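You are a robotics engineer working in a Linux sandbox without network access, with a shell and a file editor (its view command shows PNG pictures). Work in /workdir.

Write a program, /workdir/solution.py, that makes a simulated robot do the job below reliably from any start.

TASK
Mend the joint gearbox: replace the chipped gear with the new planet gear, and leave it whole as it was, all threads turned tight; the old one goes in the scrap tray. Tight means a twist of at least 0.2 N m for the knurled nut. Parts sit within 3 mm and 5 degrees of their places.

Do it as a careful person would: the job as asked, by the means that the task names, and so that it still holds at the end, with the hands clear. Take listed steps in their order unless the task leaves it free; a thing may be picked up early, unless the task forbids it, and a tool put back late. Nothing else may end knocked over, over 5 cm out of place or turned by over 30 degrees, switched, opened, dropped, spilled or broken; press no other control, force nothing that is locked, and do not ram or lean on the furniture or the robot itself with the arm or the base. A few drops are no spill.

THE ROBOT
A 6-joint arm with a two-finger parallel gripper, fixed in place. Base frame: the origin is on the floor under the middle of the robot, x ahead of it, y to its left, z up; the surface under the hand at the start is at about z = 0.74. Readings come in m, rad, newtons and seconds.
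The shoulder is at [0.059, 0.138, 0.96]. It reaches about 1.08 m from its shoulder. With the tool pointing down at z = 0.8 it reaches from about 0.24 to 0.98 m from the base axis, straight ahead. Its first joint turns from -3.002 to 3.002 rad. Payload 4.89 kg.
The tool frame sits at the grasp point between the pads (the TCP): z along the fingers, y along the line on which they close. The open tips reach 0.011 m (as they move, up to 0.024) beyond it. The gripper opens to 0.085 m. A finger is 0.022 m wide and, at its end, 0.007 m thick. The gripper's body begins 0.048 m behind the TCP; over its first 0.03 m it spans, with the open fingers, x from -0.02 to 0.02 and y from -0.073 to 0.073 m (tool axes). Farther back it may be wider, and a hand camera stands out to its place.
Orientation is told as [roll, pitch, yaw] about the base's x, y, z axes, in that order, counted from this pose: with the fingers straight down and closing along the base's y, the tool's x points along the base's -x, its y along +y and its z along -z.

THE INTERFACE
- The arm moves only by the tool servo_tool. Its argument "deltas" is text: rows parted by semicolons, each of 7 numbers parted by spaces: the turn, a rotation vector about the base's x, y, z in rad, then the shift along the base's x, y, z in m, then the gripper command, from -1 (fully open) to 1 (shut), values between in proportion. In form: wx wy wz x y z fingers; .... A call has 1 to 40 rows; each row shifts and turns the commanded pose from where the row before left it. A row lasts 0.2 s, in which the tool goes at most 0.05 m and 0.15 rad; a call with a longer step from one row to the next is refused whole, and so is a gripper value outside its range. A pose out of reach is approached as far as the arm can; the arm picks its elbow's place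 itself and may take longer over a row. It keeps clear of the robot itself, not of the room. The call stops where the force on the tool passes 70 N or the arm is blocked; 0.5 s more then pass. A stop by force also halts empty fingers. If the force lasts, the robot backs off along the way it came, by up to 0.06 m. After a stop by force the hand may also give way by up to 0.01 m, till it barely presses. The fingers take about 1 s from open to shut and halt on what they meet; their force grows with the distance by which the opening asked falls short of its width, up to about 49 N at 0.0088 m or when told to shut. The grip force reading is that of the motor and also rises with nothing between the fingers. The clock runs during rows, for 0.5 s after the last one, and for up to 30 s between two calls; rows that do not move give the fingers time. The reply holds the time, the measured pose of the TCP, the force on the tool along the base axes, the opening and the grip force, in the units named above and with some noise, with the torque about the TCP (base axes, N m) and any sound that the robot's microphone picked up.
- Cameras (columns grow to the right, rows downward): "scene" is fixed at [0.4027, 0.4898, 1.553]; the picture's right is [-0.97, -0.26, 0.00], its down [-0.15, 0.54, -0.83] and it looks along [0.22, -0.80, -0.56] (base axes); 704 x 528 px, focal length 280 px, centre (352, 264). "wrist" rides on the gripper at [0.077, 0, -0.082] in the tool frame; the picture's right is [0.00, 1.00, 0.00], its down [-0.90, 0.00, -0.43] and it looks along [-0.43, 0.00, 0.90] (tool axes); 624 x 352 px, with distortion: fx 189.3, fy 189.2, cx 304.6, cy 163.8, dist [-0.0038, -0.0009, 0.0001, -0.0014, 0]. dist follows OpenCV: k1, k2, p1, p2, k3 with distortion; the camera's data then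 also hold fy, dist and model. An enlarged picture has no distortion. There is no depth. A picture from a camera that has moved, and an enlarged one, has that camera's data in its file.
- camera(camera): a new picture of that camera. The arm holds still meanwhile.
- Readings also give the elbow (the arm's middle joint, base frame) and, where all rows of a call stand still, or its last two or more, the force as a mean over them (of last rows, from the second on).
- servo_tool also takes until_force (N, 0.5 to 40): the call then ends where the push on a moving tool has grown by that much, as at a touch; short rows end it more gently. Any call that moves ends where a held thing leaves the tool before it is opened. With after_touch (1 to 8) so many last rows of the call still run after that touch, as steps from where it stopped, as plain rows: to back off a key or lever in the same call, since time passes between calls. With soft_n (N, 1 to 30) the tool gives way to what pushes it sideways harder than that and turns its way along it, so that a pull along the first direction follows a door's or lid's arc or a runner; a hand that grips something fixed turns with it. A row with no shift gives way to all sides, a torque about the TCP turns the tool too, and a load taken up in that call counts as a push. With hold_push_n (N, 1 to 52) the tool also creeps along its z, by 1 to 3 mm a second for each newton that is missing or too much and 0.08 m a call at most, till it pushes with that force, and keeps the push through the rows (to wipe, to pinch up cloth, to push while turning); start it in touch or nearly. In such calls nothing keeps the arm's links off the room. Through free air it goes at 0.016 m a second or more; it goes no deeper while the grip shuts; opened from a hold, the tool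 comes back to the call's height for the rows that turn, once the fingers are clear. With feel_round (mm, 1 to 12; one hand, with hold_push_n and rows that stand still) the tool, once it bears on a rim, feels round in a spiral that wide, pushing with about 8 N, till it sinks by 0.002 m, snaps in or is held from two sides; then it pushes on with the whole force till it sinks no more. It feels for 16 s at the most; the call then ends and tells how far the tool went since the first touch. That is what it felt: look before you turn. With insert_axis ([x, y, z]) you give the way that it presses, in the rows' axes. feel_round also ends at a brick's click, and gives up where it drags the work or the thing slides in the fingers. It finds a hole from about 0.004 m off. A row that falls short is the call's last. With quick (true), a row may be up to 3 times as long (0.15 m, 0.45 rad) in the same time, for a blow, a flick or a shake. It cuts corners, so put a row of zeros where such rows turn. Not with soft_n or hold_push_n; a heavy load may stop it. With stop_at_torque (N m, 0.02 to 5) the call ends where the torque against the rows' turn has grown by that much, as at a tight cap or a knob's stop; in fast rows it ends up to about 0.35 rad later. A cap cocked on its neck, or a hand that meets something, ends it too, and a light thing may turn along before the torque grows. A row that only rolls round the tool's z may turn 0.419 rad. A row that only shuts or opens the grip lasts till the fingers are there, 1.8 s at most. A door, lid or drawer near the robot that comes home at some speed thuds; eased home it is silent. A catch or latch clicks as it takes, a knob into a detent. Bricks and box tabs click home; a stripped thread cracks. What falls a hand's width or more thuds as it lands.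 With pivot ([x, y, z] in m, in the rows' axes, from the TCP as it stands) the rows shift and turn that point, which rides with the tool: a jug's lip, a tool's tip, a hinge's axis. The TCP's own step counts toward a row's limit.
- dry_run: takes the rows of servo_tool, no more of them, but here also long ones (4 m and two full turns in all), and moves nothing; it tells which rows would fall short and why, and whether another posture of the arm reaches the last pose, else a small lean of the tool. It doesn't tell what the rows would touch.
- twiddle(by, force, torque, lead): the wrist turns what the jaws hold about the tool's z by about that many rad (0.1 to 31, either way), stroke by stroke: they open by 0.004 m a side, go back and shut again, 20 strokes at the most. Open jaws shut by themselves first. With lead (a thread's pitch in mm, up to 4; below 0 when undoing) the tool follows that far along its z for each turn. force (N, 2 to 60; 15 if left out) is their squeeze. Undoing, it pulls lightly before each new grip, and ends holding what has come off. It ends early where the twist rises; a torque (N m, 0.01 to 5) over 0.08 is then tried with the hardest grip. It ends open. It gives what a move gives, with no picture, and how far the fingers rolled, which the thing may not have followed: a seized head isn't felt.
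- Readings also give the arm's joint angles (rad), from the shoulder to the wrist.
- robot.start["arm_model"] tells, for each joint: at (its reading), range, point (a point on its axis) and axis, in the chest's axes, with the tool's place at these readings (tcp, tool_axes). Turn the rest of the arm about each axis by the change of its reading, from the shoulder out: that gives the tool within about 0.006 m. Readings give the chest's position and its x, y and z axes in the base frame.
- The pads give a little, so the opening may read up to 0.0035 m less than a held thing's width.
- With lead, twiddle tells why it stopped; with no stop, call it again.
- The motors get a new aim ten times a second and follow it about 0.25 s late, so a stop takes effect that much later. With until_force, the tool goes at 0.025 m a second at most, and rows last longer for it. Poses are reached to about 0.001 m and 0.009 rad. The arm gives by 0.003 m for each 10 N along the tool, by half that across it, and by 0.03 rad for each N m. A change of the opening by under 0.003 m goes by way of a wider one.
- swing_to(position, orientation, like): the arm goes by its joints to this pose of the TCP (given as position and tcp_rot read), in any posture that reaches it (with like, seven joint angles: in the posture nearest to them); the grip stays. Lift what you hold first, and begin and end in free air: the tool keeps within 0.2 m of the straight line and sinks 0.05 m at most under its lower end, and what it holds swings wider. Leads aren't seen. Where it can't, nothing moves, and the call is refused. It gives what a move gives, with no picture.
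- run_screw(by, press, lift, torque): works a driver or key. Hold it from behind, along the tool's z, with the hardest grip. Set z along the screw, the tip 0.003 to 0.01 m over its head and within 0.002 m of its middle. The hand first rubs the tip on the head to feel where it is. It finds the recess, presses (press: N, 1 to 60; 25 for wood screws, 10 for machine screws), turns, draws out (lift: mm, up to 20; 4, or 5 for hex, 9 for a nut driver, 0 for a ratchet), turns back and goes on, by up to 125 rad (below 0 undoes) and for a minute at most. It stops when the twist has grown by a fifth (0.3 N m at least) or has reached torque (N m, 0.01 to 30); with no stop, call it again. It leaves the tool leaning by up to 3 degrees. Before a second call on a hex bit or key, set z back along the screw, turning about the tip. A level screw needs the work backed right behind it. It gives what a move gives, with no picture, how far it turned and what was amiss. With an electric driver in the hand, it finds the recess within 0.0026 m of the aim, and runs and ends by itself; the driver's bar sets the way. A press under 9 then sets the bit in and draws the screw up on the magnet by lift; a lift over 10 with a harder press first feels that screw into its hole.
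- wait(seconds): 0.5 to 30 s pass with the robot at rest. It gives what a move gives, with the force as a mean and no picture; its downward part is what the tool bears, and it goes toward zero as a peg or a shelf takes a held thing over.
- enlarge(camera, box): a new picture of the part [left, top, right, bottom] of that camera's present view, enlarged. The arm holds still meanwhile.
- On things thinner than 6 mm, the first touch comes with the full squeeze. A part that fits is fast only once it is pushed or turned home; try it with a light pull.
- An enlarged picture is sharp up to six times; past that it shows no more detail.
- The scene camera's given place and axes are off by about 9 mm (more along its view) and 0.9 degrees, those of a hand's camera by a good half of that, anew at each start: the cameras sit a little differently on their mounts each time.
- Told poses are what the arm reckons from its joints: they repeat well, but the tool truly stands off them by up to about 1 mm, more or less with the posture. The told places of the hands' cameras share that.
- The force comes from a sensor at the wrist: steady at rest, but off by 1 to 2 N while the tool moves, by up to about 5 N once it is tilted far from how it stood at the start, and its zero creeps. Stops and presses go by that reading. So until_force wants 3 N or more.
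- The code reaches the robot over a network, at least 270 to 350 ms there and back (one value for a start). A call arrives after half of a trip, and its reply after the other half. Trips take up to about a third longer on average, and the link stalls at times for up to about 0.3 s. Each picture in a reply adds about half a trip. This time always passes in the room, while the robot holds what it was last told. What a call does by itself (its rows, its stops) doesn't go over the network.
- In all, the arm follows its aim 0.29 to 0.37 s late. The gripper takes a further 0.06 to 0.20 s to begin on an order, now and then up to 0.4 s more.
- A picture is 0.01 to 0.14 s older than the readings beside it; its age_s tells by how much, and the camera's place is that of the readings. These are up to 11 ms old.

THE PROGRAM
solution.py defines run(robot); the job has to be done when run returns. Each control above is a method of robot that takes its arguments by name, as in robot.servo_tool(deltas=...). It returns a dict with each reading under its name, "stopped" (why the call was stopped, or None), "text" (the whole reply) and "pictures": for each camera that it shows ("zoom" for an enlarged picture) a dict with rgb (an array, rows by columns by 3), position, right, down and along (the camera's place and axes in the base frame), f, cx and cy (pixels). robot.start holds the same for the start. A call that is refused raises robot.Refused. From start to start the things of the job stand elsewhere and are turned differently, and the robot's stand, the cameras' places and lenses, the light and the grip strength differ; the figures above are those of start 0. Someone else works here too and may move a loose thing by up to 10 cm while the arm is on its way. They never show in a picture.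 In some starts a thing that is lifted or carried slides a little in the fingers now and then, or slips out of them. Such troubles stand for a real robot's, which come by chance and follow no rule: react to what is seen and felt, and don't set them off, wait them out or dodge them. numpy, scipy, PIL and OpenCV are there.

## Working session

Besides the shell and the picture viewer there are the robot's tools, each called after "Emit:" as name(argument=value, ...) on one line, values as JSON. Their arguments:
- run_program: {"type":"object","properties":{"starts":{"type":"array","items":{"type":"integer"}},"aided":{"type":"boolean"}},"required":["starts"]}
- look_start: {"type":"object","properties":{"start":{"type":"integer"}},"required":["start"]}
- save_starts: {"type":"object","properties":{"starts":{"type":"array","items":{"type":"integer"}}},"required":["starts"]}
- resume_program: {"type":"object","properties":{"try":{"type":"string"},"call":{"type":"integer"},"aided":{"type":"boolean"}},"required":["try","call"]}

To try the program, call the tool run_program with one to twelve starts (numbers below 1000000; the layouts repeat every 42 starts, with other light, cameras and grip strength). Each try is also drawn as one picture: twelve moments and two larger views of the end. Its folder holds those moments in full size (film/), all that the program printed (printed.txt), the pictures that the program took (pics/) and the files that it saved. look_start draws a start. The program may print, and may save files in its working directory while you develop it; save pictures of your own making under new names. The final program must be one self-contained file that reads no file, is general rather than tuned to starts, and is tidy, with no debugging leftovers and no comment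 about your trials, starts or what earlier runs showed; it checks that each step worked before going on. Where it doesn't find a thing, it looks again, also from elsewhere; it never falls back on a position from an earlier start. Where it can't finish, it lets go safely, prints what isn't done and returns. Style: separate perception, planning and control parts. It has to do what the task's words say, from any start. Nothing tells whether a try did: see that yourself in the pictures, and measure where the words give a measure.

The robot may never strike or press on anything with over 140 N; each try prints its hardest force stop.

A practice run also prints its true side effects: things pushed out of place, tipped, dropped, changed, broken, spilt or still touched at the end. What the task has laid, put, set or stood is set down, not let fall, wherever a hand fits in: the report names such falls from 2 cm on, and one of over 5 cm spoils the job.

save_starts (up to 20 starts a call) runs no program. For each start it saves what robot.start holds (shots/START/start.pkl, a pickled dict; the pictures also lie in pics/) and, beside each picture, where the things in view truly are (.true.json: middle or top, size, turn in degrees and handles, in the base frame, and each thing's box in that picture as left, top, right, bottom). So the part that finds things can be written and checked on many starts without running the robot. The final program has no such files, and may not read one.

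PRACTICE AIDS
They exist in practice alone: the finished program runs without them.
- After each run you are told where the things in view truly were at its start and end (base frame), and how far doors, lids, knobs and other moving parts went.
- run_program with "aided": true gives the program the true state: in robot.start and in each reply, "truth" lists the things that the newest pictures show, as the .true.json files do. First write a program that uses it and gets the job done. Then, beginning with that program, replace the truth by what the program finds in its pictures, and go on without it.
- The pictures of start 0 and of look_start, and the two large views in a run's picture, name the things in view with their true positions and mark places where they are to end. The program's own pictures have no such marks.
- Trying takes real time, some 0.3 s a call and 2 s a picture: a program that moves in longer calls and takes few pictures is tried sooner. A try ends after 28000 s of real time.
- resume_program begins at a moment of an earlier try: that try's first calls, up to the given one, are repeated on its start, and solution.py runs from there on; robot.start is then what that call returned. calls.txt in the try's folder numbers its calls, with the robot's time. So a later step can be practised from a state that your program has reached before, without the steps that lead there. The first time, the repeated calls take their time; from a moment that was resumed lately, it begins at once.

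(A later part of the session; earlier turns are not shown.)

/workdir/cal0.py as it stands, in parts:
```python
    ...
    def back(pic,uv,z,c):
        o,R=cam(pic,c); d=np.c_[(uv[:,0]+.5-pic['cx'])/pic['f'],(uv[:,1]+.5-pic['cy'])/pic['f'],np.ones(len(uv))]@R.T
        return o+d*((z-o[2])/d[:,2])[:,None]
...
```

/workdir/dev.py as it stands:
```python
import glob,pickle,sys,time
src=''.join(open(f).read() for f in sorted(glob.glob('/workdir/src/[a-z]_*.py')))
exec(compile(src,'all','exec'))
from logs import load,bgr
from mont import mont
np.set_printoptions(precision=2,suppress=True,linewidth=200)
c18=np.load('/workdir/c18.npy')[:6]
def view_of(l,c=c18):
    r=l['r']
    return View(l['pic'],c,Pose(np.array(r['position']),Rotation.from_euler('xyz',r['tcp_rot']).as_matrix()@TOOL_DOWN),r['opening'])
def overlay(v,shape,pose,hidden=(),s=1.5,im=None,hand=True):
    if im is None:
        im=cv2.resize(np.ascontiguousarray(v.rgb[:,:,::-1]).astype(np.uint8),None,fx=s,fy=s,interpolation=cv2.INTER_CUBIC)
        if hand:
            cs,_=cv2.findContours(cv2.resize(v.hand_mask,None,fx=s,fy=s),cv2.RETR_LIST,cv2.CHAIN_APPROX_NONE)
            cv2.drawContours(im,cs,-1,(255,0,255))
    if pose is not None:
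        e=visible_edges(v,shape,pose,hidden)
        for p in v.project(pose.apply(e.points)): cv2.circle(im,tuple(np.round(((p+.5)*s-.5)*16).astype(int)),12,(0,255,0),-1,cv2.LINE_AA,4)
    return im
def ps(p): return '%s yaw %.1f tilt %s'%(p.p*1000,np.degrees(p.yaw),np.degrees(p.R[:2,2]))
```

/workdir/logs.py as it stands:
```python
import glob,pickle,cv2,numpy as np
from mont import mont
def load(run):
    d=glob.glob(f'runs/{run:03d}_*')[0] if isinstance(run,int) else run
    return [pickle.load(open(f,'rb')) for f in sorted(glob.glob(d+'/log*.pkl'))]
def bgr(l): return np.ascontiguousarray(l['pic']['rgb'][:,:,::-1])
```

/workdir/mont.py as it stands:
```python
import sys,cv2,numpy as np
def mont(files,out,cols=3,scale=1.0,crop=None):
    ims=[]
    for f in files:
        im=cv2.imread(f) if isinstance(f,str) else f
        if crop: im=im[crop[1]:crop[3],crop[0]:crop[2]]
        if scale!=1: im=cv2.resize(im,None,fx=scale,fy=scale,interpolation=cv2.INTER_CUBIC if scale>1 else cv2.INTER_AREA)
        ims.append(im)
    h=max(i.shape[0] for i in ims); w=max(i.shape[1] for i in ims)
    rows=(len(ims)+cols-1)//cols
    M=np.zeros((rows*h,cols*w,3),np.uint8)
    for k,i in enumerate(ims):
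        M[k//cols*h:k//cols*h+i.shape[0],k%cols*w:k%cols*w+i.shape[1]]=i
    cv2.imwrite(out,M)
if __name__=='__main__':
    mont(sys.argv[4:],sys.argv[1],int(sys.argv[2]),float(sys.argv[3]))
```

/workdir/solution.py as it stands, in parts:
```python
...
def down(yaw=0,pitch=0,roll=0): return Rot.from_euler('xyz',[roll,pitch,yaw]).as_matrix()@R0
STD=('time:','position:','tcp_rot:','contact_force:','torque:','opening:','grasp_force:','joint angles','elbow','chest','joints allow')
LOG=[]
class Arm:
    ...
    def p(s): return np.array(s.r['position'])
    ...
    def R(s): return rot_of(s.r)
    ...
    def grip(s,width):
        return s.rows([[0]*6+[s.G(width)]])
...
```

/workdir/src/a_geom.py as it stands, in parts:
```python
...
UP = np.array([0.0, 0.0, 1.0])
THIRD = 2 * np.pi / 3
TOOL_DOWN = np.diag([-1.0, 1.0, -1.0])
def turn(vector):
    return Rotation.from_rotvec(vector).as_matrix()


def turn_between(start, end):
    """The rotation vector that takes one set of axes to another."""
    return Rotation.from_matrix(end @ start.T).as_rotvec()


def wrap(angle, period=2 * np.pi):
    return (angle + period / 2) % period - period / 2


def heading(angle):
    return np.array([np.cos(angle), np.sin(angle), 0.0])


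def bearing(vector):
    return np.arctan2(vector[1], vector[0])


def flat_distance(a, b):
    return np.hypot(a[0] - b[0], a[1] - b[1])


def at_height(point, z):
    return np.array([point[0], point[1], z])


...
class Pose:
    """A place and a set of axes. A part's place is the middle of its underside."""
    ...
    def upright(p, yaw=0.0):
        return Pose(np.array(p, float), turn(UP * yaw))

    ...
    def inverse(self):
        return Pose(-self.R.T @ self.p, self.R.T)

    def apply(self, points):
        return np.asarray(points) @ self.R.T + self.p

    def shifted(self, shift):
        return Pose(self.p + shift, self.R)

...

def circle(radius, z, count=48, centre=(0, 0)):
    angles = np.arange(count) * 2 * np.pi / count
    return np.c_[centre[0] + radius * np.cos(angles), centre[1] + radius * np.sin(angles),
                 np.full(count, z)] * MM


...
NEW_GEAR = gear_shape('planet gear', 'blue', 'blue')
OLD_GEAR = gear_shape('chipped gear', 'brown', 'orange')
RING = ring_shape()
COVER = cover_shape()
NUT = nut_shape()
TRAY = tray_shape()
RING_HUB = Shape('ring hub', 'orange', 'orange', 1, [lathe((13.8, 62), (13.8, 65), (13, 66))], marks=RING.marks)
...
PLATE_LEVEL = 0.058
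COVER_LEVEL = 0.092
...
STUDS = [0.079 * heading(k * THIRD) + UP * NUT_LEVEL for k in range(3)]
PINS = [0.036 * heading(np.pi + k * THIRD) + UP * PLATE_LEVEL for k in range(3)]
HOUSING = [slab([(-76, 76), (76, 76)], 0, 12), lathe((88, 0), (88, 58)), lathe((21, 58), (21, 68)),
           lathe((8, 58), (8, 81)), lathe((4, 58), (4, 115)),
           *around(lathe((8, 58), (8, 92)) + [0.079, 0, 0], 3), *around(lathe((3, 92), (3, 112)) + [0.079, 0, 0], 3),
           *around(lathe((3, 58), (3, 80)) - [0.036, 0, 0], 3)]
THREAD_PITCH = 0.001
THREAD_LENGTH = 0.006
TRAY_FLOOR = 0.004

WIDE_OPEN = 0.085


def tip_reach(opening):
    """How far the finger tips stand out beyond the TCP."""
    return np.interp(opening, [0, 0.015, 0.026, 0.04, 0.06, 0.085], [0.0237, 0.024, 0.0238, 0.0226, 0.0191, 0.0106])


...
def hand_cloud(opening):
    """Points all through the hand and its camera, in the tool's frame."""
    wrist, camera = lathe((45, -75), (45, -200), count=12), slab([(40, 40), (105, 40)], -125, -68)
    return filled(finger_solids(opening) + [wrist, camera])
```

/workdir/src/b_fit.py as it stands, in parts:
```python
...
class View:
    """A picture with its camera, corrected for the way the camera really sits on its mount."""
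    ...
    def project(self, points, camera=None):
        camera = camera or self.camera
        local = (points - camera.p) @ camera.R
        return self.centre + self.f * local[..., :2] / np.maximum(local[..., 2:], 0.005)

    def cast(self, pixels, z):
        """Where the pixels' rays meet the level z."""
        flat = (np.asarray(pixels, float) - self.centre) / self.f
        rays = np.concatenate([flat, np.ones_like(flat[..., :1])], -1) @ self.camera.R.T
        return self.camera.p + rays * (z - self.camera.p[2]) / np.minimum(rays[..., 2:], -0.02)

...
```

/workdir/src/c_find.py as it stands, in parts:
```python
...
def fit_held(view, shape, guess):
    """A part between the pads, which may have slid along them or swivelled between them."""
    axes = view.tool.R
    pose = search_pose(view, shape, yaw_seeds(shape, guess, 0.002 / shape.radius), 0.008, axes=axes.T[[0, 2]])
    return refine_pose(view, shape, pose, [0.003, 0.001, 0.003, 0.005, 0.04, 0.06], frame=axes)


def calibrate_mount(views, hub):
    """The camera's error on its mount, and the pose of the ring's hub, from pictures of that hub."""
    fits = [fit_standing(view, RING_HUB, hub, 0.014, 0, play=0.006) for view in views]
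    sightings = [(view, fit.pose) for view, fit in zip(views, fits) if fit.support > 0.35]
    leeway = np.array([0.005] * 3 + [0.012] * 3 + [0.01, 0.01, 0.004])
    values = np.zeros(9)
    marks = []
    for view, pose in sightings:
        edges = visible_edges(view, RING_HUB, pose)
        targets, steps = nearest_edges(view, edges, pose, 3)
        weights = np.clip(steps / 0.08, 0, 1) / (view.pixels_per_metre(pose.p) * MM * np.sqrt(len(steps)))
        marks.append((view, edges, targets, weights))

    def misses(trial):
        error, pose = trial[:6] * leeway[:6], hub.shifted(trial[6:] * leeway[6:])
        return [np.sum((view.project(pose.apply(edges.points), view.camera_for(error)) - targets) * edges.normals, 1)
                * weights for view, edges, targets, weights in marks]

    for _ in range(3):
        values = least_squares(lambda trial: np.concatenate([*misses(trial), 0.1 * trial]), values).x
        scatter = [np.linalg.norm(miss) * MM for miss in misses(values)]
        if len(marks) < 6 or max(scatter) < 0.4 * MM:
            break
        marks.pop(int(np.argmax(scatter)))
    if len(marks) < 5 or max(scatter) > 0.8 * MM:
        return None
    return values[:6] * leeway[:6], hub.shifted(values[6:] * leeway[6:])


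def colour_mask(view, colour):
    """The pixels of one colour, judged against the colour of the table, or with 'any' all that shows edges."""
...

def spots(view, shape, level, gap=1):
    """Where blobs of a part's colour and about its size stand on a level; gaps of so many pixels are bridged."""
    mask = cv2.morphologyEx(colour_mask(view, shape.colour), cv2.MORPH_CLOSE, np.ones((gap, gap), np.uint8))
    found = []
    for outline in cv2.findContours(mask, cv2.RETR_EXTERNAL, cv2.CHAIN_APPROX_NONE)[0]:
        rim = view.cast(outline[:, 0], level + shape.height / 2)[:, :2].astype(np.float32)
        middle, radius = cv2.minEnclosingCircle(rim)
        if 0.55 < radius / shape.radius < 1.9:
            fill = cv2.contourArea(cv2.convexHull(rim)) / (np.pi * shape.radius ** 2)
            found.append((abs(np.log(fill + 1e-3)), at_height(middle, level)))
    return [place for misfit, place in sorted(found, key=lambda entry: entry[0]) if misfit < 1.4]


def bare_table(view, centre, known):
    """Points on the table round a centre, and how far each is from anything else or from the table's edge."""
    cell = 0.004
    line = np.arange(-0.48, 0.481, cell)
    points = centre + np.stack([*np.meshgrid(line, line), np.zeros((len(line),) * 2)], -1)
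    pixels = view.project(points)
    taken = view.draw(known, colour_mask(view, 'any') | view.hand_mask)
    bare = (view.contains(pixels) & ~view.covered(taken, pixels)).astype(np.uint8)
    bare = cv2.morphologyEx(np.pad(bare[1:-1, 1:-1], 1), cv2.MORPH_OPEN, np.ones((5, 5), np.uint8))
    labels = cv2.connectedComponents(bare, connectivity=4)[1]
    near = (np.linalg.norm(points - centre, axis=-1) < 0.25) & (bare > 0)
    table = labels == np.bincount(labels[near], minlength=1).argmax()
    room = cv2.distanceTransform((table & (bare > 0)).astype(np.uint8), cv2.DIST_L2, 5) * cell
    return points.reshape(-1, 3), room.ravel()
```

View /workdir/v/a.png

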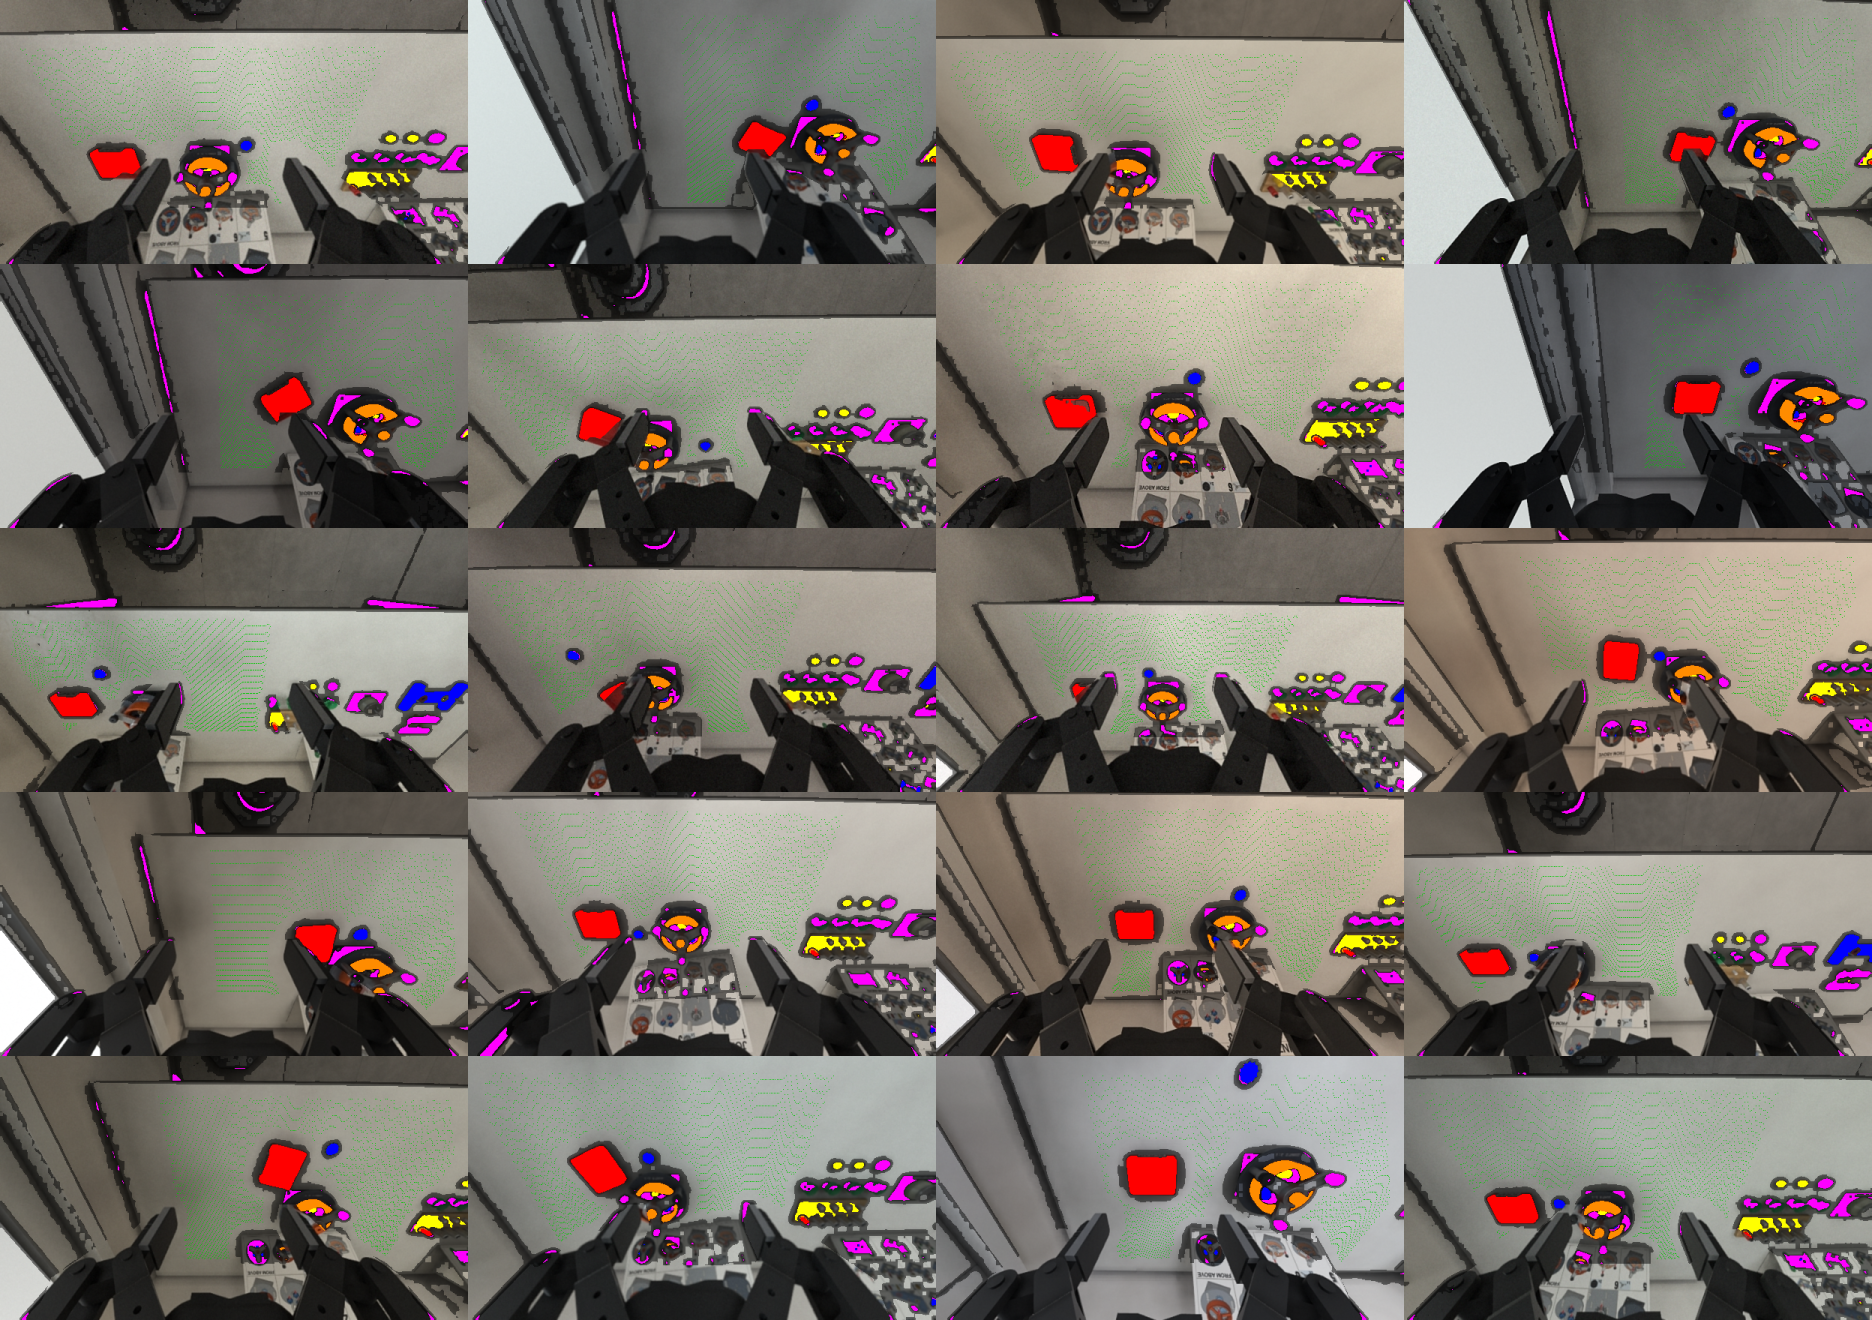

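```bash
cd /workdir && python3 - <<'EOF'
s=open('src/c_find.py').read()
i=s.index('def spots(');j=s.index('def bare_table')
s=s[:i]+'''def blobs(view, colour, level):
    """The outlines of the blobs of a colour, as they would lie on a level."""
    outlines = cv2.findContours(colour_mask(view, colour), cv2.RETR_EXTERNAL, cv2.CHAIN_APPROX_NONE)[0]
    return [view.cast(outline[:, 0], level)[:, :2].astype(np.float32) for outline in outlines if len(outline) > 5]


def spots(view, shape, level):
    """Where blobs of a part's colour and about its size stand on a level."""
    circles = [cv2.minEnclosingCircle(blob) for blob in blobs(view, shape.colour, level + shape.height / 2)]
    return [at_height(middle, level) for middle, radius in circles if 0.55 < radius / shape.radius < 1.9]


def gearbox_spot(view, table):
    """The middle of the largest cluster of orange, which the ring gear shows between the cover's arms."""
    patches = [(blob.mean(0), cv2.contourArea(blob)) for blob in blobs(view, RING.colour, table + COVER_LEVEL)]
    patches = [(middle, area) for middle, area in patches if np.linalg.norm(middle) < REACH]
    clusters = [[patch for patch in patches if flat_distance(patch[0], middle) < 0.11] for middle, _ in patches]
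    middles, areas = zip(*max(clusters, key=lambda c: sum(area for _, area in c), default=[((0, 0), 0)]))
    return at_height(np.average(middles, 0, areas), table) if sum(areas) > 0.002 else None


'''+s[j:]
open('src/c_find.py','w').write(s)
s=open('src/a_geom.py').read()
s=s.replace("WIDE_OPEN = 0.085\n","TABLE_LEVEL = 0.74\nREACH = 0.93\nWIDE_OPEN = 0.085\n")
s=s.replace('''def circle(radius''','''def poses_between(start, goal, spin, count):
    """Even steps from one pose to another, the last included, that turn by `spin` about the vertical."""
    lean = turn_between(turn(UP * spin) @ start.R, goal.R)
    return [Pose(start.p + share * (goal.p - start.p), turn(share * lean) @ turn(UP * share * spin) @ start.R)
            for share in np.arange(1, count + 1) / count]


def circle(radius''')
open('src/a_geom.py','w').write(s)
EOF
cat > src/d_plan.py <<'EOF'


# ======================================================================================
# Planning: what lies where, how to grip it, where to park it, and how high to carry it
# ======================================================================================

JAW_ROOM = 0.012        # by how much the jaws open wider than a part
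HOVER = 0.035           # how far over its grip the hand looks at a part
MAX_YAW = 2.1


@dataclass(eq=False)
class Part:
    shape: Shape
    pose: Pose              # where it was last seen or put
    seat: Pose = None       # where it belongs in the gearbox
    seat_yaw: float = 0.0   # how the hand stands to put it there

    @property
    def solids(self):
        return [self.pose.apply(solid) for solid in self.shape.bulk]


@dataclass
class Bench:
    gearbox: Pose
    parts: list = field(default_factory=list)

    @property
    def level(self):
        return self.gearbox.p[2]

    def add(self, shape, pose):
        self.parts.append(Part(shape, pose))
        return self.parts[-1]

    def solids(self, without=None):
        housing = [self.gearbox.apply(solid) for solid in HOUSING]
        return housing + [solid for part in self.parts if part is not without for solid in part.solids]


class Relief:
    """The heights of the known things as seen from above, each grown sideways by a margin."""
    CELL = 0.002
    SIZE = 700

    def __init__(self, bench, margin, without=None):
        self.corner = bench.gearbox.p[:2] - self.CELL * self.SIZE / 2
        heights = np.full((self.SIZE, self.SIZE), bench.level, np.float32)
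        for solid in sorted(bench.solids(without), key=lambda solid: solid[:, 2].max()):
            cv2.fillConvexPoly(heights, cv2.convexHull(self.cells(solid)), float(solid[:, 2].max()))
        width = 2 * round(margin / self.CELL) + 1
        self.heights = cv2.dilate(heights, cv2.getStructuringElement(cv2.MORPH_ELLIPSE, (width, width)))

    def cells(self, points):
        return np.clip(np.round((points[:, :2] - self.corner) / self.CELL), 0, self.SIZE - 1).astype(np.int32)

    def headroom(self, points):
        columns, rows = self.cells(points).T
        return np.min(points[:, 2] - self.heights[rows, columns])

    def clearing_height(self, start, goal, cloud):
        """The least height of the TCP at which the cloud that it carries gets from one pose to another."""
        spin = goal.tool_yaw - start.tool_yaw
        count = 1 + int(flat_distance(start.p, goal.p) / 0.008 + abs(spin) / 0.1)
        way = [start, *poses_between(start, goal, spin, count)]
        return max(pose.p[2] - self.headroom(pose.apply(cloud)) for pose in way)


def plan_grasp(bench, part, yaw):
    """The hand's pose on a standing part, turned as near to `yaw` as the things round it allow."""
    shape = part.shape
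    place = part.pose.p + UP * (shape.grip_height + tip_reach(shape.grip_width))
    cloud = hand_cloud(shape.grip_width + JAW_ROOM)
    yaws = sorted(wrap(yaw + np.arange(-15, 16) * 0.2), key=lambda other: abs(other - yaw))
    grasps = [Pose.tool(place, other) for other in yaws if abs(other) <= MAX_YAW]
    for margin in (0.008, 0.004, 0.0):
        relief = Relief(bench, margin, without=part)
        for grasp in grasps:
            if relief.headroom(grasp.apply(cloud)) > 0.001:
                return grasp
    return None


def plan_seating(part, grip):
    """The hand's pose with a held part in its seat; a small part goes in whichever way looks the same."""
    goal = part.seat @ grip.inverse()
    if part.shape.period < THIRD:
        spin = part.seat_yaw - goal.tool_yaw
        spin -= wrap(spin, part.shape.period) if part.shape.mesh_depth else 0
        goal = part.seat @ Pose.upright(np.zeros(3), spin) @ grip.inverse()
    return goal


def plan_parking(bench, part, points, room):
    """A bare place for a part, with room for the hand, that it gets to without passing over the gearbox."""
    centre, radius = bench.gearbox.p, part.shape.radius
    spare = room - max(radius + 0.02, 0.045)
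    usable = ((spare > 0) & (np.linalg.norm(points - centre, axis=1) > max(radius + 0.13, 0.17))
              & ((points - centre) @ heading(bearing(centre)) < 0.05) & (np.hypot(*points[:, :2].T) > 0.36))
    if not usable.any():
        return None
    points, origin = points[usable], at_height(part.pose.p, bench.level)
    ways = origin + np.linspace(0, 1, 30)[:, None, None] * (points - origin)
    share_over_gearbox = np.mean(np.linalg.norm(ways - centre, axis=-1) < 0.1, 0)
    cost = np.linalg.norm(points - origin, axis=1) * (1 + 3 * share_over_gearbox) - 2 * np.minimum(spare[usable], 0.025)
    return points[cost.argmin()]


def calibration_poses(hub_top):
    """Poses from which the camera sees the ring's hub from near and far and from all sides."""
    stances = [((0, 0, 0.11), 0, 0), ((0.06, 0, 0.05), 0, 0), ((0.01, 0, 0.06), 1.4, 0.3), ((0, 0, 0.04), 2.0, 0),
               ((0.03, 0.06, 0.07), 0.5, 0), ((0, 0, 0.04), -2.0, 0), ((0.01, 0, 0.06), -1.4, 0.3), ((0, 0, 0.04), 0, 0)]
    return [Pose.tool(hub_top, yaw, pitch) @ Pose.upright(-np.array(offset)) for offset, yaw, pitch in stances]
EOF
cat > src/e_ctrl.py <<'EOF'


# ======================================================================================
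# Control: the arm, the gripper and the hand's camera
# ======================================================================================

class Failure(Exception):
    """Something that ends the job."""


class Mishap(Failure):
    """Something after which a step can be tried again."""


class Arm:
    """Keeps track of the commanded pose, from which the robot's rows count."""
    WRIST_END = 2.85
    ROLL_STEP = 0.41

    def __init__(self, robot):
        self.robot, self.reading = robot, robot.start
        self.aim = self.tool
        self.asked_opening = WIDE_OPEN
        self.held_width = None

    @property
    def tool(self):
        axes = Rotation.from_euler('xyz', self.reading['tcp_rot']).as_matrix() @ TOOL_DOWN
        return Pose(np.array(self.reading['position']), axes)

    @property
    def opening(self):
        return self.reading['opening']

    @property
    def wrist(self):
        return self.reading['joint angles'][-1]

    def row(self, spin=(0, 0, 0), shift=(0, 0, 0)):
        return np.array([*spin, *shift, np.clip(1 - 2 * self.asked_opening / WIDE_OPEN, -1, 1)])

    def jaw_row(self, opening):
        self.asked_opening = opening
        return self.row()

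    def roll_rows(self, angle, step=ROLL_STEP):
        count = int(abs(angle) / step) + 1
        return [self.row(UP * angle / count)] * count

    def send(self, rows, **options):
        """Runs rows, and tells whether they were stopped."""
        for first in range(0, len(rows), 40):
            batch = np.array(rows[first:first + 40])
            deltas = '; '.join(' '.join(f'{value:.6f}' for value in row) for row in batch)
            self.reading = self.robot.servo_tool(deltas=deltas, **options)
            for row in batch:
                self.aim = Pose(self.aim.p + row[3:6], turn(row[:3]) @ self.aim.R)
            stopped = self.reading['stopped']
            lost = self.held_width is not None and self.opening < self.held_width - 0.005
            if lost or 'hold_push_n' in options or (stopped and not options):
                self.aim = self.tool
            elif stopped:
                spin = wrap(self.tool.tool_yaw - self.aim.tool_yaw) if batch[:, 2].any() else 0
                self.aim = Pose(at_height(self.aim.p, self.tool.p[2]), turn(UP * spin) @ self.aim.R)
            if lost or (stopped and 'left the tool' in stopped):
                self.aim, self.held_width = self.tool, None
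                raise Mishap('it slipped out of the fingers')
            if stopped:
                return True
        return False

    def rows_to(self, goal, step):
        yaw = self.aim.tool_yaw
        yaw += 2 * np.pi * round((self.reading['joint angles'][0] - self.wrist - yaw) / (2 * np.pi))
        spin = goal.tool_yaw - yaw
        lean = np.linalg.norm(turn_between(turn(UP * spin) @ self.aim.R, goal.R))
        count = 1 + int(max(np.linalg.norm(goal.p - self.aim.p) / step, (abs(spin) + lean) / 0.14))
        way = [self.aim, *poses_between(self.aim, goal, spin, count)]
        return [self.row(turn_between(a.R, b.R), b.p - a.p) for a, b in zip(way, way[1:])]

    def move(self, goal, step=0.04):
        """Goes through free air. The aim is drawn towards where the tool settles, which evens out its bias."""
        if self.send(self.rows_to(goal, step)):
            raise Mishap(f"the arm was held up ({self.reading['stopped']})")
        tool = self.tool
        if np.linalg.norm(tool.p - goal.p) > 0.004:
            self.aim = tool
            raise Mishap('the arm did not get there')
        self.aim = Pose(self.aim.p + 0.3 * (tool.p - self.aim.p), turn(0.3 * turn_between(self.aim.R, tool.R)) @ self.aim.R)

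    def rise(self, height, step=0.04):
        self.move(self.aim.shifted(UP * height), step)

    def feel_to(self, z, force):
        """Goes straight up or down to a height, and tells whether a force stopped it before."""
        count = 1 + int(abs(z - self.aim.p[2]) / 0.003)
        return self.send([self.row(shift=UP * (z - self.aim.p[2]) / count)] * count, until_force=force)

    def open_to(self, opening):
        self.held_width = None
        if abs(opening - self.asked_opening) > 0.001:
            self.send([self.jaw_row(opening)])

    def take_hold(self, width):
        self.send([self.jaw_row(0.0)])
        if abs(self.opening - width) > 0.0035:
            raise Mishap('the fingers did not close on it')
        self.held_width = self.opening

    def feel_for_hole(self):
        self.send([self.row()] * 10, hold_push_n=10, feel_round=3)

    def waggle(self, angle):
        """Pushes lightly while turning to and fro, so that teeth or studs find their gaps."""
        rows = [row for swing in (1, -2, 1) for row in self.roll_rows(swing * angle, angle / 4)]
        self.send(rows, hold_push_n=6)

    def wind_back(self, way, opening, z):
        """Lets go and turns the wrist to the start of a stroke; way is 1 for undoing and -1 for doing up."""
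        self.held_width = None
        rows = [self.jaw_row(opening), *self.roll_rows(self.wrist - way * self.WRIST_END)]
        if self.send(rows + [self.row(shift=UP * (z - self.aim.p[2]))]):
            raise Mishap('the hand cannot turn round the nut')

    def stroke(self, angle, opening, torque, step=ROLL_STEP):
        """Grips and turns; tells how far it turned and whether the torque stopped it."""
        before = self.wrist
        stopped = self.send([self.jaw_row(opening), *self.roll_rows(angle, step)], stop_at_torque=torque)
        return before - self.wrist, stopped


class Eyes:
    """The hand's camera."""

    def __init__(self, robot, arm):
        self.robot, self.arm = robot, arm
        self.mount_error = np.zeros(6)
        self.start_view = View(robot.start['pictures']['wrist'], tool=arm.tool, opening=arm.opening)
        self.mount = arm.tool.inverse() @ self.start_view.camera

    def look(self, points=None, margin=0.0):
        """A picture of some points, as large as they fit in with a margin; without points, of all in view."""
        whole = self.start_view
        middle, half = whole.size / 2, whole.size / 2
        if points is not None:
            camera = self.arm.tool @ self.mount @ Pose(self.mount_error[:3], turn(self.mount_error[3:]))
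            pixels = whole.project(points, camera)
            low, high = pixels.min(0), pixels.max(0)
            border = margin * whole.f / np.linalg.norm(points.mean(0) - camera.p)
            half = half * np.clip(np.max(((high - low) / 2 + border) / half), 1 / 6, 1)
            middle = np.clip((low + high) / 2, half, whole.size - half)
        box = [int(round(value)) for value in (*(middle - half), *(middle + half))]
        picture = self.robot.enlarge(camera='wrist', box=box)['pictures']['zoom']
        return View(picture, self.mount_error, self.arm.tool, self.arm.opening)

    def look_at(self, shape, pose, margin=0.01):
        return self.look(pose.apply(np.vstack(shape.bulk)), margin)
EOF
cat > src/f_job.py <<'EOF'


# ======================================================================================
# The job
# ======================================================================================

ATTEMPTS = 6
GOOD_FIT = 0.5
TOUCH = 8.0             # N
RUN_DOWN_TORQUE = 0.15  # N m
TIGHT_TORQUE = 0.35     # N m


class Job:
    def __init__(self, robot):
        self.robot = robot
        self.arm = Arm(robot)
        self.eyes = Eyes(robot, self.arm)
        self.bench = self.cover = self.ring = self.old_gear = self.new_gear = self.tray = None
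        self.nuts, self.planets = [], []
        self.load = self.grip = None    # the part in the hand, and its pose in the tool's frame
        self.ring_phase = 0.0           # how the planets stood when the ring came off

    def steps(self):
        yield 'find the gearbox, the new gear and the scrap tray', self.take_stock
        for k in range(3):
            yield f'take off nut {k + 1}', lambda k=k: self.take_off_nut(self.nuts[k])
        yield 'take off the bearing cover', lambda: self.take_off(self.cover)
        yield 'take off the ring gear', lambda: self.take_off(self.ring)
        yield 'put the chipped gear in the scrap tray', self.scrap_old_gear
        yield 'put in the new planet gear', self.fit_new_gear
        yield 'put back the ring gear', self.fit_ring
        yield 'put back the bearing cover', lambda: self.bring(self.cover, self.put_in_seat)
        for k in range(3):
            yield f'put back nut {k + 1} and turn it tight', lambda k=k: self.fit_nut(self.nuts[k])

    # ---- getting about

    def travel(self, goal):
        """Goes to a pose over all that is known to be in the way; ends higher if the pose is not clear."""
        arm = self.arm
        cloud = hand_cloud(arm.opening)
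        if self.load:
            cloud = np.vstack([cloud, self.grip.apply(self.load.shape.cloud)])
        relief = Relief(self.bench, 0.006, without=self.load)
        height = relief.clearing_height(arm.aim, goal, cloud) + 0.012
        if flat_distance(arm.aim.p, goal.p) > 0.04:
            height = max(height, self.bench.level + 0.075)
        if arm.aim.p[2] < height - 0.002:
            arm.rise(height - arm.aim.p[2])
        arm.move(Pose(at_height(goal.p, max(height, goal.p[2])), goal.R))
        end = max(relief.clearing_height(goal, goal, cloud) + 0.008, goal.p[2])
        if end < height - 0.005:
            arm.move(Pose(at_height(goal.p, end), goal.R))

    def overview(self, sideways=0.0):
        """A picture of the table round the gearbox."""
        self.travel(Pose.tool(self.bench.gearbox.p + [-0.14, sideways, 0.33]))
        return self.eyes.look()

    # ---- finding things

    def take_stock(self):
        hub = self.find_gearbox()
        for _ in range(2):
            views = []
            for pose in calibration_poses(hub.p + UP * RING.height):
                self.arm.move(pose)
                views.append(self.eyes.look_at(RING_HUB, hub, 0.02))
            calibration = calibrate_mount(views, hub)
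            if calibration:
                break
        else:
            raise Failure("the hand's camera could not be calibrated")
        self.eyes.mount_error, hub = calibration
        guess = hub.shifted(UP * (COVER_LEVEL - PLATE_LEVEL))
        cover = fit_standing(self.eyes.look_at(COVER, guess), COVER, guess, 0.003, np.pi)
        if cover.support < 0.35:
            raise Failure('the bearing cover is not on the gearbox')
        gearbox = Pose.upright(hub.p - UP * PLATE_LEVEL, cover.pose.yaw)
        self.bench = Bench(gearbox)
        self.ring = self.bench.add(RING, gearbox.shifted(UP * PLATE_LEVEL))
        self.cover = self.bench.add(COVER, gearbox.shifted(UP * COVER_LEVEL))
        self.nuts = [self.bench.add(NUT, gearbox @ Pose.upright(stud)) for stud in STUDS]
        self.new_gear, self.tray = self.bench.add(NEW_GEAR, gearbox), self.bench.add(TRAY, gearbox)
        for sideways in (0.0, -0.15, 0.15):
            if self.note_loose_things(self.overview(sideways)):
                return
        raise Failure('the new gear or the scrap tray is nowhere to be seen')

    def find_gearbox(self):
        """The rough pose of the ring gear in the closed gearbox."""
        start = self.arm.aim
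        for yaw in (None, 0.6, -0.6, 0.0):
            if yaw is None:
                views = [self.eyes.start_view, View(self.robot.start['pictures']['scene'])]
            else:
                self.arm.move(Pose.tool(start.p if yaw else [0.5, 0.15, start.p[2]], yaw))
                views = [self.eyes.look()]
            for spot in (gearbox_spot(view, TABLE_LEVEL) for view in views):
                if spot is None:
                    continue
                self.arm.move(Pose.tool(spot + [-0.04, 0, 0.31]))
                spot = gearbox_spot(self.eyes.look(), TABLE_LEVEL)
                if spot is None:
                    continue
                guess = Pose.upright(spot + UP * PLATE_LEVEL)
                ring = fit_standing(self.eyes.look_at(RING, guess, 0.05), RING, guess, 0.035, 0, play=0.004)
                if ring.support > 0.3:
                    return Pose.upright(at_height(ring.pose.p, guess.p[2]))
        raise Failure('the gearbox is nowhere to be seen')

    def places_on_table(self, view, part):
        """Where a picture shows something like the part on the table, nearest to its last place first."""
        others = [other.pose.p for other in self.bench.parts if other is not part and other.shape is part.shape]
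        places = [place for place in spots(view, part.shape, self.bench.level)
                  if 0.095 < flat_distance(place, self.bench.gearbox.p) < 0.5 and np.hypot(*place[:2]) < REACH
                  and all(flat_distance(place, other) > 0.015 for other in others)]
        return sorted(places, key=lambda place: flat_distance(place, part.pose.p))

    def note_loose_things(self, view):
        """Notes roughly where the new gear and the tray stand now, and tells whether both were seen."""
        seen = 0
        for part in (self.new_gear, self.tray):
            for place in self.places_on_table(view, part):
                fit = fit_standing(view, part.shape, Pose.upright(place, part.pose.yaw), 0.012, np.pi)
                if fit.support > 0.35:
                    part.pose, seen = fit.pose, seen + 1
                    break
        return seen == 2

    def examine(self, part, play=0.001):
        """Looks closely where a part is thought to stand, and tells whether it does."""
        shape = part.shape
        self.arm.open_to(shape.grip_width + JAW_ROOM)
        grasp = plan_grasp(self.bench, part, self.grasp_yaw(part)) or Pose.tool(part.pose.p + UP * 0.08)
        self.travel(grasp.shifted(UP * HOVER))
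        fit = fit_standing(self.eyes.look_at(shape, part.pose, 0.012), shape, part.pose, 0.01, np.pi, play)
        if fit.support > GOOD_FIT:
            part.pose = fit.pose
        return fit.support > GOOD_FIT

    def locate(self, part):
        """Finds a part, also if it has fallen or someone has moved it."""
        if self.examine(part):
            return
        last = part.pose
        for sideways in (0.0, -0.15, 0.15):
            self.arm.open_to(WIDE_OPEN)
            part.pose = last
            for place in self.places_on_table(self.overview(sideways), part)[:3]:
                part.pose = Pose.upright(place, last.yaw)
                if self.examine(part):
                    return
        raise Failure(f'the {part.shape.name} is nowhere to be seen')

    def read_planets(self):
        """Looks into the open gearbox: for each pin, how well a whole and a chipped gear fit what is on it."""
        self.arm.open_to(WIDE_OPEN)
        gearbox = self.bench.gearbox
        self.travel(Pose.tool(gearbox.p + [0.03, 0, 0.16]))
        view = self.eyes.look(gearbox.apply(PINS), 0.028)
        return [[fit_standing(view, shape, gearbox @ Pose.upright(pin), 0.003, np.pi) for shape in (NEW_GEAR, OLD_GEAR)]
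                for pin in PINS]

    def planet_phase(self, fits):
        """How the whole planets are turned; they all stand alike, as they mesh with one sun."""
        yaws = [whole.pose.yaw for whole, _ in fits if whole.support > GOOD_FIT]
        if len(yaws) < 2:
            raise Failure('the planet gears are not on their pins')
        return np.angle(np.mean(np.exp(2j * np.pi * np.array(yaws) / NEW_GEAR.period))) * NEW_GEAR.period / (2 * np.pi)

    # ---- taking things up and putting them down

    def grasp_yaw(self, part):
        """The hand's yaw on a part with which it will stand best in the gearbox."""
        if part.seat is None or part.shape.period < THIRD:
            return part.seat_yaw
        return wrap(part.seat_yaw + part.pose.yaw - part.seat.yaw)

    def reach_round(self, part):
        """Finds a part and lowers the open fingers round it."""
        self.locate(part)
        grasp = plan_grasp(self.bench, part, self.grasp_yaw(part))
        if grasp is None:
            raise Failure(f'there is no room to grip the {part.shape.name}')
        if part.seat is None:
            part.seat, part.seat_yaw = part.pose, grasp.tool_yaw
        self.travel(grasp.shifted(UP * 0.025))
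        if self.arm.feel_to(grasp.p[2], TOUCH) and self.arm.tool.p[2] > grasp.p[2] + 0.002:
            raise Mishap('the fingers met something on the way down')

    def take_hold(self, part):
        self.arm.take_hold(part.shape.grip_width)
        self.load, self.grip = part, self.arm.tool.inverse() @ part.pose
        self.grip.p[1] = 0

    def let_go(self):
        part, pose = self.load, self.arm.tool @ self.grip
        part.pose = Pose.upright(pose.p, pose.yaw)
        self.arm.open_to(part.shape.grip_width + JAW_ROOM)
        self.load = None

    def check_grip(self):
        """Measures how the part sits in the fingers now."""
        guess = self.arm.tool @ self.grip
        fit = fit_held(self.eyes.look_at(self.load.shape, guess, 0.008), self.load.shape, guess)
        if fit.support < GOOD_FIT:
            raise Mishap('it sits badly in the fingers')
        self.grip = self.arm.tool.inverse() @ fit.pose

    def bring(self, part, put):
        """Takes a part and puts it somewhere, starting over when something goes wrong on the way."""
        for _ in range(ATTEMPTS):
            try:
                if self.load is not part:
                    self.reach_round(part)
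                    self.take_hold(part)
                    self.arm.rise(0.012 if part.pose.p[2] < self.bench.level + 0.02 else 0.03, 0.004)
                return put(part)
            except Mishap as mishap:
                print(f'The {part.shape.name}: {mishap}. Trying again.')
                self.free_hand()
        raise Failure(f'the {part.shape.name} could not be moved')

    def free_hand(self):
        """After a mishap: sets down what is still held, and draws the hand back."""
        if self.load and self.arm.held_width:
            try:
                self.set_down(self.load, self.parking_spot(self.load))
            except Mishap:
                pass
        elif not self.load:
            self.arm.open_to(max(self.arm.opening + JAW_ROOM, self.arm.asked_opening))
        self.load = None
        self.arm.rise(0.03)

    def parking_spot(self, part):
        for sideways in (0.0, 0.15, -0.15):
            view = self.overview(sideways)
            self.note_loose_things(view)
            spot = plan_parking(self.bench, part, *bare_table(view, self.bench.gearbox.p, self.bench.solids(self.load)))
            if spot is not None:
                return spot
        raise Failure(f'there is no room on the table for the {part.shape.name}')

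    def set_down(self, part, spot):
        """Lowers the held part onto a spot until it bears, and lets go."""
        goal = Pose.tool(spot, wrap(self.arm.aim.tool_yaw)) @ Pose.upright(-self.grip.p)
        self.travel(goal.shifted(UP * 0.015))
        if not self.arm.feel_to(goal.p[2] - 0.008, TOUCH) or self.arm.tool.p[2] > goal.p[2] + 0.011:
            raise Mishap('it did not come to rest where it should')
        self.let_go()
        part.pose.p[2] = spot[2]

    def put_in_seat(self, part):
        arm = self.arm
        self.travel(plan_seating(part, self.grip))
        height = arm.aim.p[2]
        for _ in range(3):
            self.check_grip()
            goal = plan_seating(part, self.grip)
            arm.move(Pose(at_height(goal.p, height), goal.R))
            if self.press_home(part):
                break
            arm.rise(height - arm.aim.p[2], 0.005)
        else:
            raise Mishap('it does not go into its seat')
        self.let_go()
        part.pose = part.seat
        if not self.examine(part, play=0.003) or np.linalg.norm(part.pose.p - part.seat.p) > 0.0025:
            raise Mishap('it does not sit in its place')

    def press_home(self, part):
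        """Lowers the held part into its seat, feeling for the way where it catches; tells whether it is home."""
        arm, shape = self.arm, part.shape

        def way_left():
            return (arm.tool @ self.grip).p[2] - part.seat.p[2]

        for attempt in range(4):
            arm.feel_to(arm.aim.p[2] - way_left() - 0.004, 10)
            if way_left() > 0.002:
                self.check_grip()
            if way_left() < 0.002:
                return True
            if attempt == 3:
                return False
            if way_left() < shape.mesh_depth:
                arm.waggle(0.002 / shape.radius)
            else:
                arm.feel_for_hole()

    # ---- the steps

    def take_off(self, part):
        spot = self.parking_spot(part)
        self.bring(part, lambda part: self.set_down(part, spot))

    def take_off_nut(self, nut):
        spot = self.parking_spot(nut)
        try:
            self.reach_round(nut)
            self.unscrew(nut)
        except Mishap as mishap:
            print(f'The {NUT.name}: {mishap}. Trying again.')
            self.free_hand()
        self.bring(nut, lambda part: self.set_down(part, spot))

    def unscrew(self, nut):
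        """Undoes a nut stroke by stroke, until a light pull lifts it."""
        arm, turned = self.arm, 0.0
        low, full = arm.aim.p[2], 2 * arm.WRIST_END
        nut.seat = nut.seat.shifted(UP * THREAD_LENGTH)
        for count in range(14):
            lead = min(turned / (2 * np.pi) * THREAD_PITCH, THREAD_LENGTH)
            arm.wind_back(1, NUT.grip_width + 0.009, low + lead)
            if count in (0, 9):
                turned += arm.stroke(0.4, 0.0, 1.5, step=0.05)[0]
                turned += arm.stroke(full - 0.4, 0.0, 1.5)[0]
            else:
                turned += arm.stroke(full, NUT.grip_width - 0.004, 1.5)[0]
            if turned / (2 * np.pi) * THREAD_PITCH < THREAD_LENGTH:
                continue
            nut.pose = nut.seat
            self.take_hold(nut)
            if not arm.feel_to(arm.aim.p[2] + 0.008, 5):
                arm.rise(0.012, 0.004)
                arm.send(arm.roll_rows(arm.wrist - arm.reading['joint angles'][0]))
                return
            self.load = None
        raise Failure('a nut does not come off')

    def fit_nut(self, nut):
        self.bring(nut, self.put_in_seat)
        self.reach_round(nut)
        self.screw_down(nut)

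    def screw_down(self, nut):
        """Runs a nut down with a light grip, which cannot overtighten it, and tightens it with a firm one."""
        arm, turned = self.arm, 0.0
        high, full = arm.aim.p[2], 2 * arm.WRIST_END
        home = nut.seat.shifted(-UP * THREAD_LENGTH)
        for count in range(14):
            lead = min(turned / (2 * np.pi) * THREAD_PITCH, THREAD_LENGTH)
            arm.wind_back(-1, NUT.grip_width + 0.009, high - lead)
            if count == 0:
                arm.send([arm.jaw_row(NUT.grip_width - 0.004), arm.row(shift=-UP * 0.001)])
            angle, stopped = arm.stroke(-full, NUT.grip_width - 0.004, RUN_DOWN_TORQUE)
            turned -= angle
            if not stopped and count < 8:
                continue
            arm.open_to(NUT.grip_width + 0.009)
            arm.send(arm.roll_rows(arm.wrist - arm.reading['joint angles'][0] + 0.4))
            if arm.stroke(-0.7, 0.0, TIGHT_TORQUE, step=0.02)[1]:
                break
        else:
            raise Failure('a nut does not come tight')
        arm.open_to(NUT.grip_width + JAW_ROOM)
        nut.pose = home
        if not self.examine(nut, play=0.003) or abs(nut.pose.p[2] - home.p[2]) > 0.002:
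            raise Failure('a nut is tight before it is down')

    def scrap_old_gear(self):
        fits = self.read_planets()
        self.ring_phase = self.planet_phase(fits)
        index = int(np.argmax([chipped.support - whole.support for whole, chipped in fits]))
        if fits[index][1].support < 0.35:
            raise Failure('no gear looks chipped')
        self.planets = [self.bench.add(NEW_GEAR, whole.pose) for k, (whole, _) in enumerate(fits) if k != index]
        self.old_gear = self.bench.add(OLD_GEAR, fits[index][1].pose)
        self.old_gear.seat_yaw = wrap(bearing(self.bench.gearbox.p - self.old_gear.pose.p))
        self.bring(self.old_gear, self.put_in_tray)

    def find_tray(self):
        for sideways in (0.0, -0.15, 0.15, None):
            self.travel(Pose.tool(self.tray.pose.p + [0.02, 0, 0.14]))
            fit = fit_standing(self.eyes.look_at(TRAY, self.tray.pose, 0.03), TRAY, self.tray.pose, 0.025, np.pi)
            if fit.support > GOOD_FIT:
                self.tray.pose = fit.pose
                return
            if sideways is not None:
                self.note_loose_things(self.overview(sideways))
        raise Failure('the scrap tray is nowhere to be seen')

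    def put_in_tray(self, part):
        self.find_tray()
        self.bench.parts.remove(self.tray)
        try:
            self.set_down(part, at_height(self.tray.pose.p, self.bench.level + TRAY_FLOOR))
        finally:
            self.bench.parts.append(self.tray)
        self.find_tray()

    def fit_new_gear(self):
        gear = self.new_gear
        gear.seat = Pose.upright(self.old_gear.seat.p, self.planet_phase(self.read_planets()))
        gear.seat_yaw = self.old_gear.seat_yaw
        self.bring(gear, self.put_in_seat)

    def fit_ring(self):
        """The ring has three times a planet's teeth, so it follows a third of what the planets have turned."""
        turned = wrap(self.planet_phase(self.read_planets()) - self.ring_phase, NEW_GEAR.period)
        self.ring.seat = self.ring.seat @ Pose.upright(np.zeros(3), np.clip(turned / 3, -0.04, 0.04))
        self.bring(self.ring, self.put_in_seat)

    def withdraw(self):
        """Sets down what is held and takes the hand clear."""
        if self.load:
            self.free_hand()
        self.arm.open_to(max(self.arm.asked_opening, self.arm.opening + JAW_ROOM))
        if self.bench:
            self.travel(Pose.tool(self.bench.gearbox.p + [-0.14, 0, 0.3]))


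def run(robot):
    job = Job(robot)
    steps = list(job.steps())
    try:
        while steps:
            steps[0][1]()
            steps.pop(0)
        print('The gearbox is mended.')
    except (Failure, robot.Refused) as failure:
        print(f'Stopped: {failure}. Not done: ' + '; '.join(name for name, _ in steps) + '.')
    try:
        job.withdraw()
    except (Failure, robot.Refused) as failure:
        print(f'The hand could not be taken clear: {failure}.')
EOF
cat > tail_dev.py <<'EOF'


# ---- development logging
import pickle, sys
np.set_printoptions(precision=1, suppress=True, linewidth=200)
_STD=('time:','position:','tcp_rot:','contact_force:','torque:','opening:','grasp_force:','joint angles','elbow','chest','joints allow','mean force')
_S=dict(n=0,call=0,truth=None,job=None)
def _ps(p): return '%s y%.1f t%s'%(p.p*1000,np.degrees(p.yaw),np.degrees(p.R[:2,2]))
def _who():
    f=sys._getframe(2); n=[]
    while f and len(n)<4:
        if f.f_code.co_name not in('send','move','<lambda>','run','_run','<listcomp>','look_at','g'): n.append(f.f_code.co_name)
        f=f.f_back
    return '<'.join(n[:3])
class _Robot:
    def __init__(s,r): s.r=r; s.start=r.start; s.Refused=r.Refused
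    def servo_tool(s,**k):
        _S['call']+=1
        r=s.r.servo_tool(**k)
        print('#%d'%_S['call'],'t%.0f'%r['time'],_who(),np.array(r['position'])*1000,np.degrees(r['tcp_rot']),'F',np.array(r['contact_force']),'Tz',r['torque'][2],'o%.1f/%.0f'%(r['opening']*1000,r['grasp_force']),'|'.join(l[:110] for l in r['text'].split('\n') if not l.startswith(_STD)),flush=True)
        return r
    def enlarge(s,**k):
        _S['call']+=1
        r=s.r.enlarge(**k); _S['truth']=r.get('truth'); return r
    def __getattr__(s,n): return getattr(s.r,n)
_look=Eyes.look
def _look2(self,*a,**k):
    v=_look(self,*a,**k); _S['n']+=1; v.n=_S['n']
    pickle.dump(dict(tag=_who(),pic=v.picture,r={k:x for k,x in self.arm.reading.items() if k not in('pictures','truth')},truth=_S['truth'],c=self.mount_error,call=_S['call']),open('log%03d.pkl'%_S['n'],'wb'))
    return v
Eyes.look=_look2
def _wrapfit(f):
    def g(view,shape,guess,*a,**k):
        r=f(view,shape,guess,*a,**k); t=''
        c=[x for x in _S['truth'] or [] if x['name']==shape.name and 'centre' in x]
        if c:
            x=min(c,key=lambda x:np.linalg.norm(np.array(x['centre'])-r.pose.p)); t='TRUE %s z%s y%s t%s'%(np.array(x['centre'][:2])*1000,x['foot_top_z'][0],x['yaw'],x['tilt'])
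        print('   L%d'%getattr(view,'n',0),f.__name__,shape.name,_ps(r.pose),'S%.2f'%r.support,'d',(r.pose.p-guess.p)*1000,t,flush=True)
        return r
    return g
fit_standing=_wrapfit(fit_standing); fit_held=_wrapfit(fit_held)
_cal=calibrate_mount
def calibrate_mount(*a):
    r=_cal(*a); print('CAL',r and (r[0]*1000,r[1].p*1000)); return r
_run=run
def run(robot): _run(_Robot(robot))
EOF
cat > build.sh <<'EOF'
#!/bin/sh
cd /workdir; cat src/[a-z]_*.py > solution.py; [ "$1" = clean ] || cat ${1:-tail_dev.py} >> solution.py
python3 -c "import solution" && wc -l solution.py
EOF
chmod +x build.sh; ./build.sh; python3 - <<'EOF'
from dev import *
import json
for s in range(20):
    r=pickle.load(open(f'shots/{s}/start.pkl','rb'))
    T=Pose(np.array(r['position']),Rotation.from_euler('xyz',r['tcp_rot']).as_matrix()@TOOL_DOWN)
    v=View(r['pictures']['wrist'],np.zeros(6),T,0.085); w=View(r['pictures']['scene'])
    C=[np.array(t['centre']) for c in('scene','wrist') for t in json.load(open(f'shots/{s}/pics/000_{c}.true.json'))['things'] if t['name']=='ring gear'][0]
    print(s,[None if p is None else (p-C)[:2]*1000 for p in (gearbox_spot(x,0.74) for x in (v,w))])
t=time.time(); print(hand_cloud(0.03).shape,time.time()-t, RING.cloud.shape,NUT.cloud.shape,COVER.cloud.shape)
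EOF
```

```text
1311 solution.py
0 [array([-8.42,  2.75]), array([-27.21,  15.03])]
1 [array([-16.07, -35.39]), array([-9.34,  7.36])]
2 [array([-29.47,  11.55]), array([-15.48,  -3.78])]
3 [array([-23.31, -45.94]), array([-9.72,  7.89])]
4 [array([-29.79, -18.78]), array([-2.99, -5.47])]
5 [array([-28.74,  33.86]), array([ 0.33, -7.55])]
6 [array([-8.53,  0.36]), array([-36.52,  33.73])]
7 [array([-15.51, -38.41]), array([ 3.33, -5.55])]
8 [None, array([-0.07, -4.24])]
9 [array([-26.3 ,  32.53]), array([-4.71, 27.99])]
10 [array([-39.63,   5.27]), array([-12.06, -26.15])]
11 [array([-44.49, -12.62]), array([-33.25,   1.43])]
12 [array([-65.15, -18.86]), array([-33.91,  19.43])]
13 [array([-24.36,  -2.51]), array([-37.29,  31.22])]
14 [array([-36.83,  -7.19]), array([-18.03,  -2.77])]
15 [None, array([1.9 , 5.02])]
16 [array([-54.14, -11.44]), array([-6.4 ,  8.95])]
17 [array([-25.57,   9.23]), array([-40.32,  41.56])]
18 [array([ 0.66, -6.06]), array([-22.57,  -1.48])]
19 [array([-11.32,  -3.68]), array([-39.68,  -1.67])]
(2641, 3) 0.003111124038696289 (3520, 3) (2775, 3) (2100, 3)
```

```bash
wc -l /workdir/src/*
```

```text
  253 /workdir/src/a_geom.py
  202 /workdir/src/b_fit.py
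  110 /workdir/src/c_find.py
  114 /workdir/src/d_plan.py
  157 /workdir/src/e_ctrl.py
  429 /workdir/src/f_job.py
 1265 total
```

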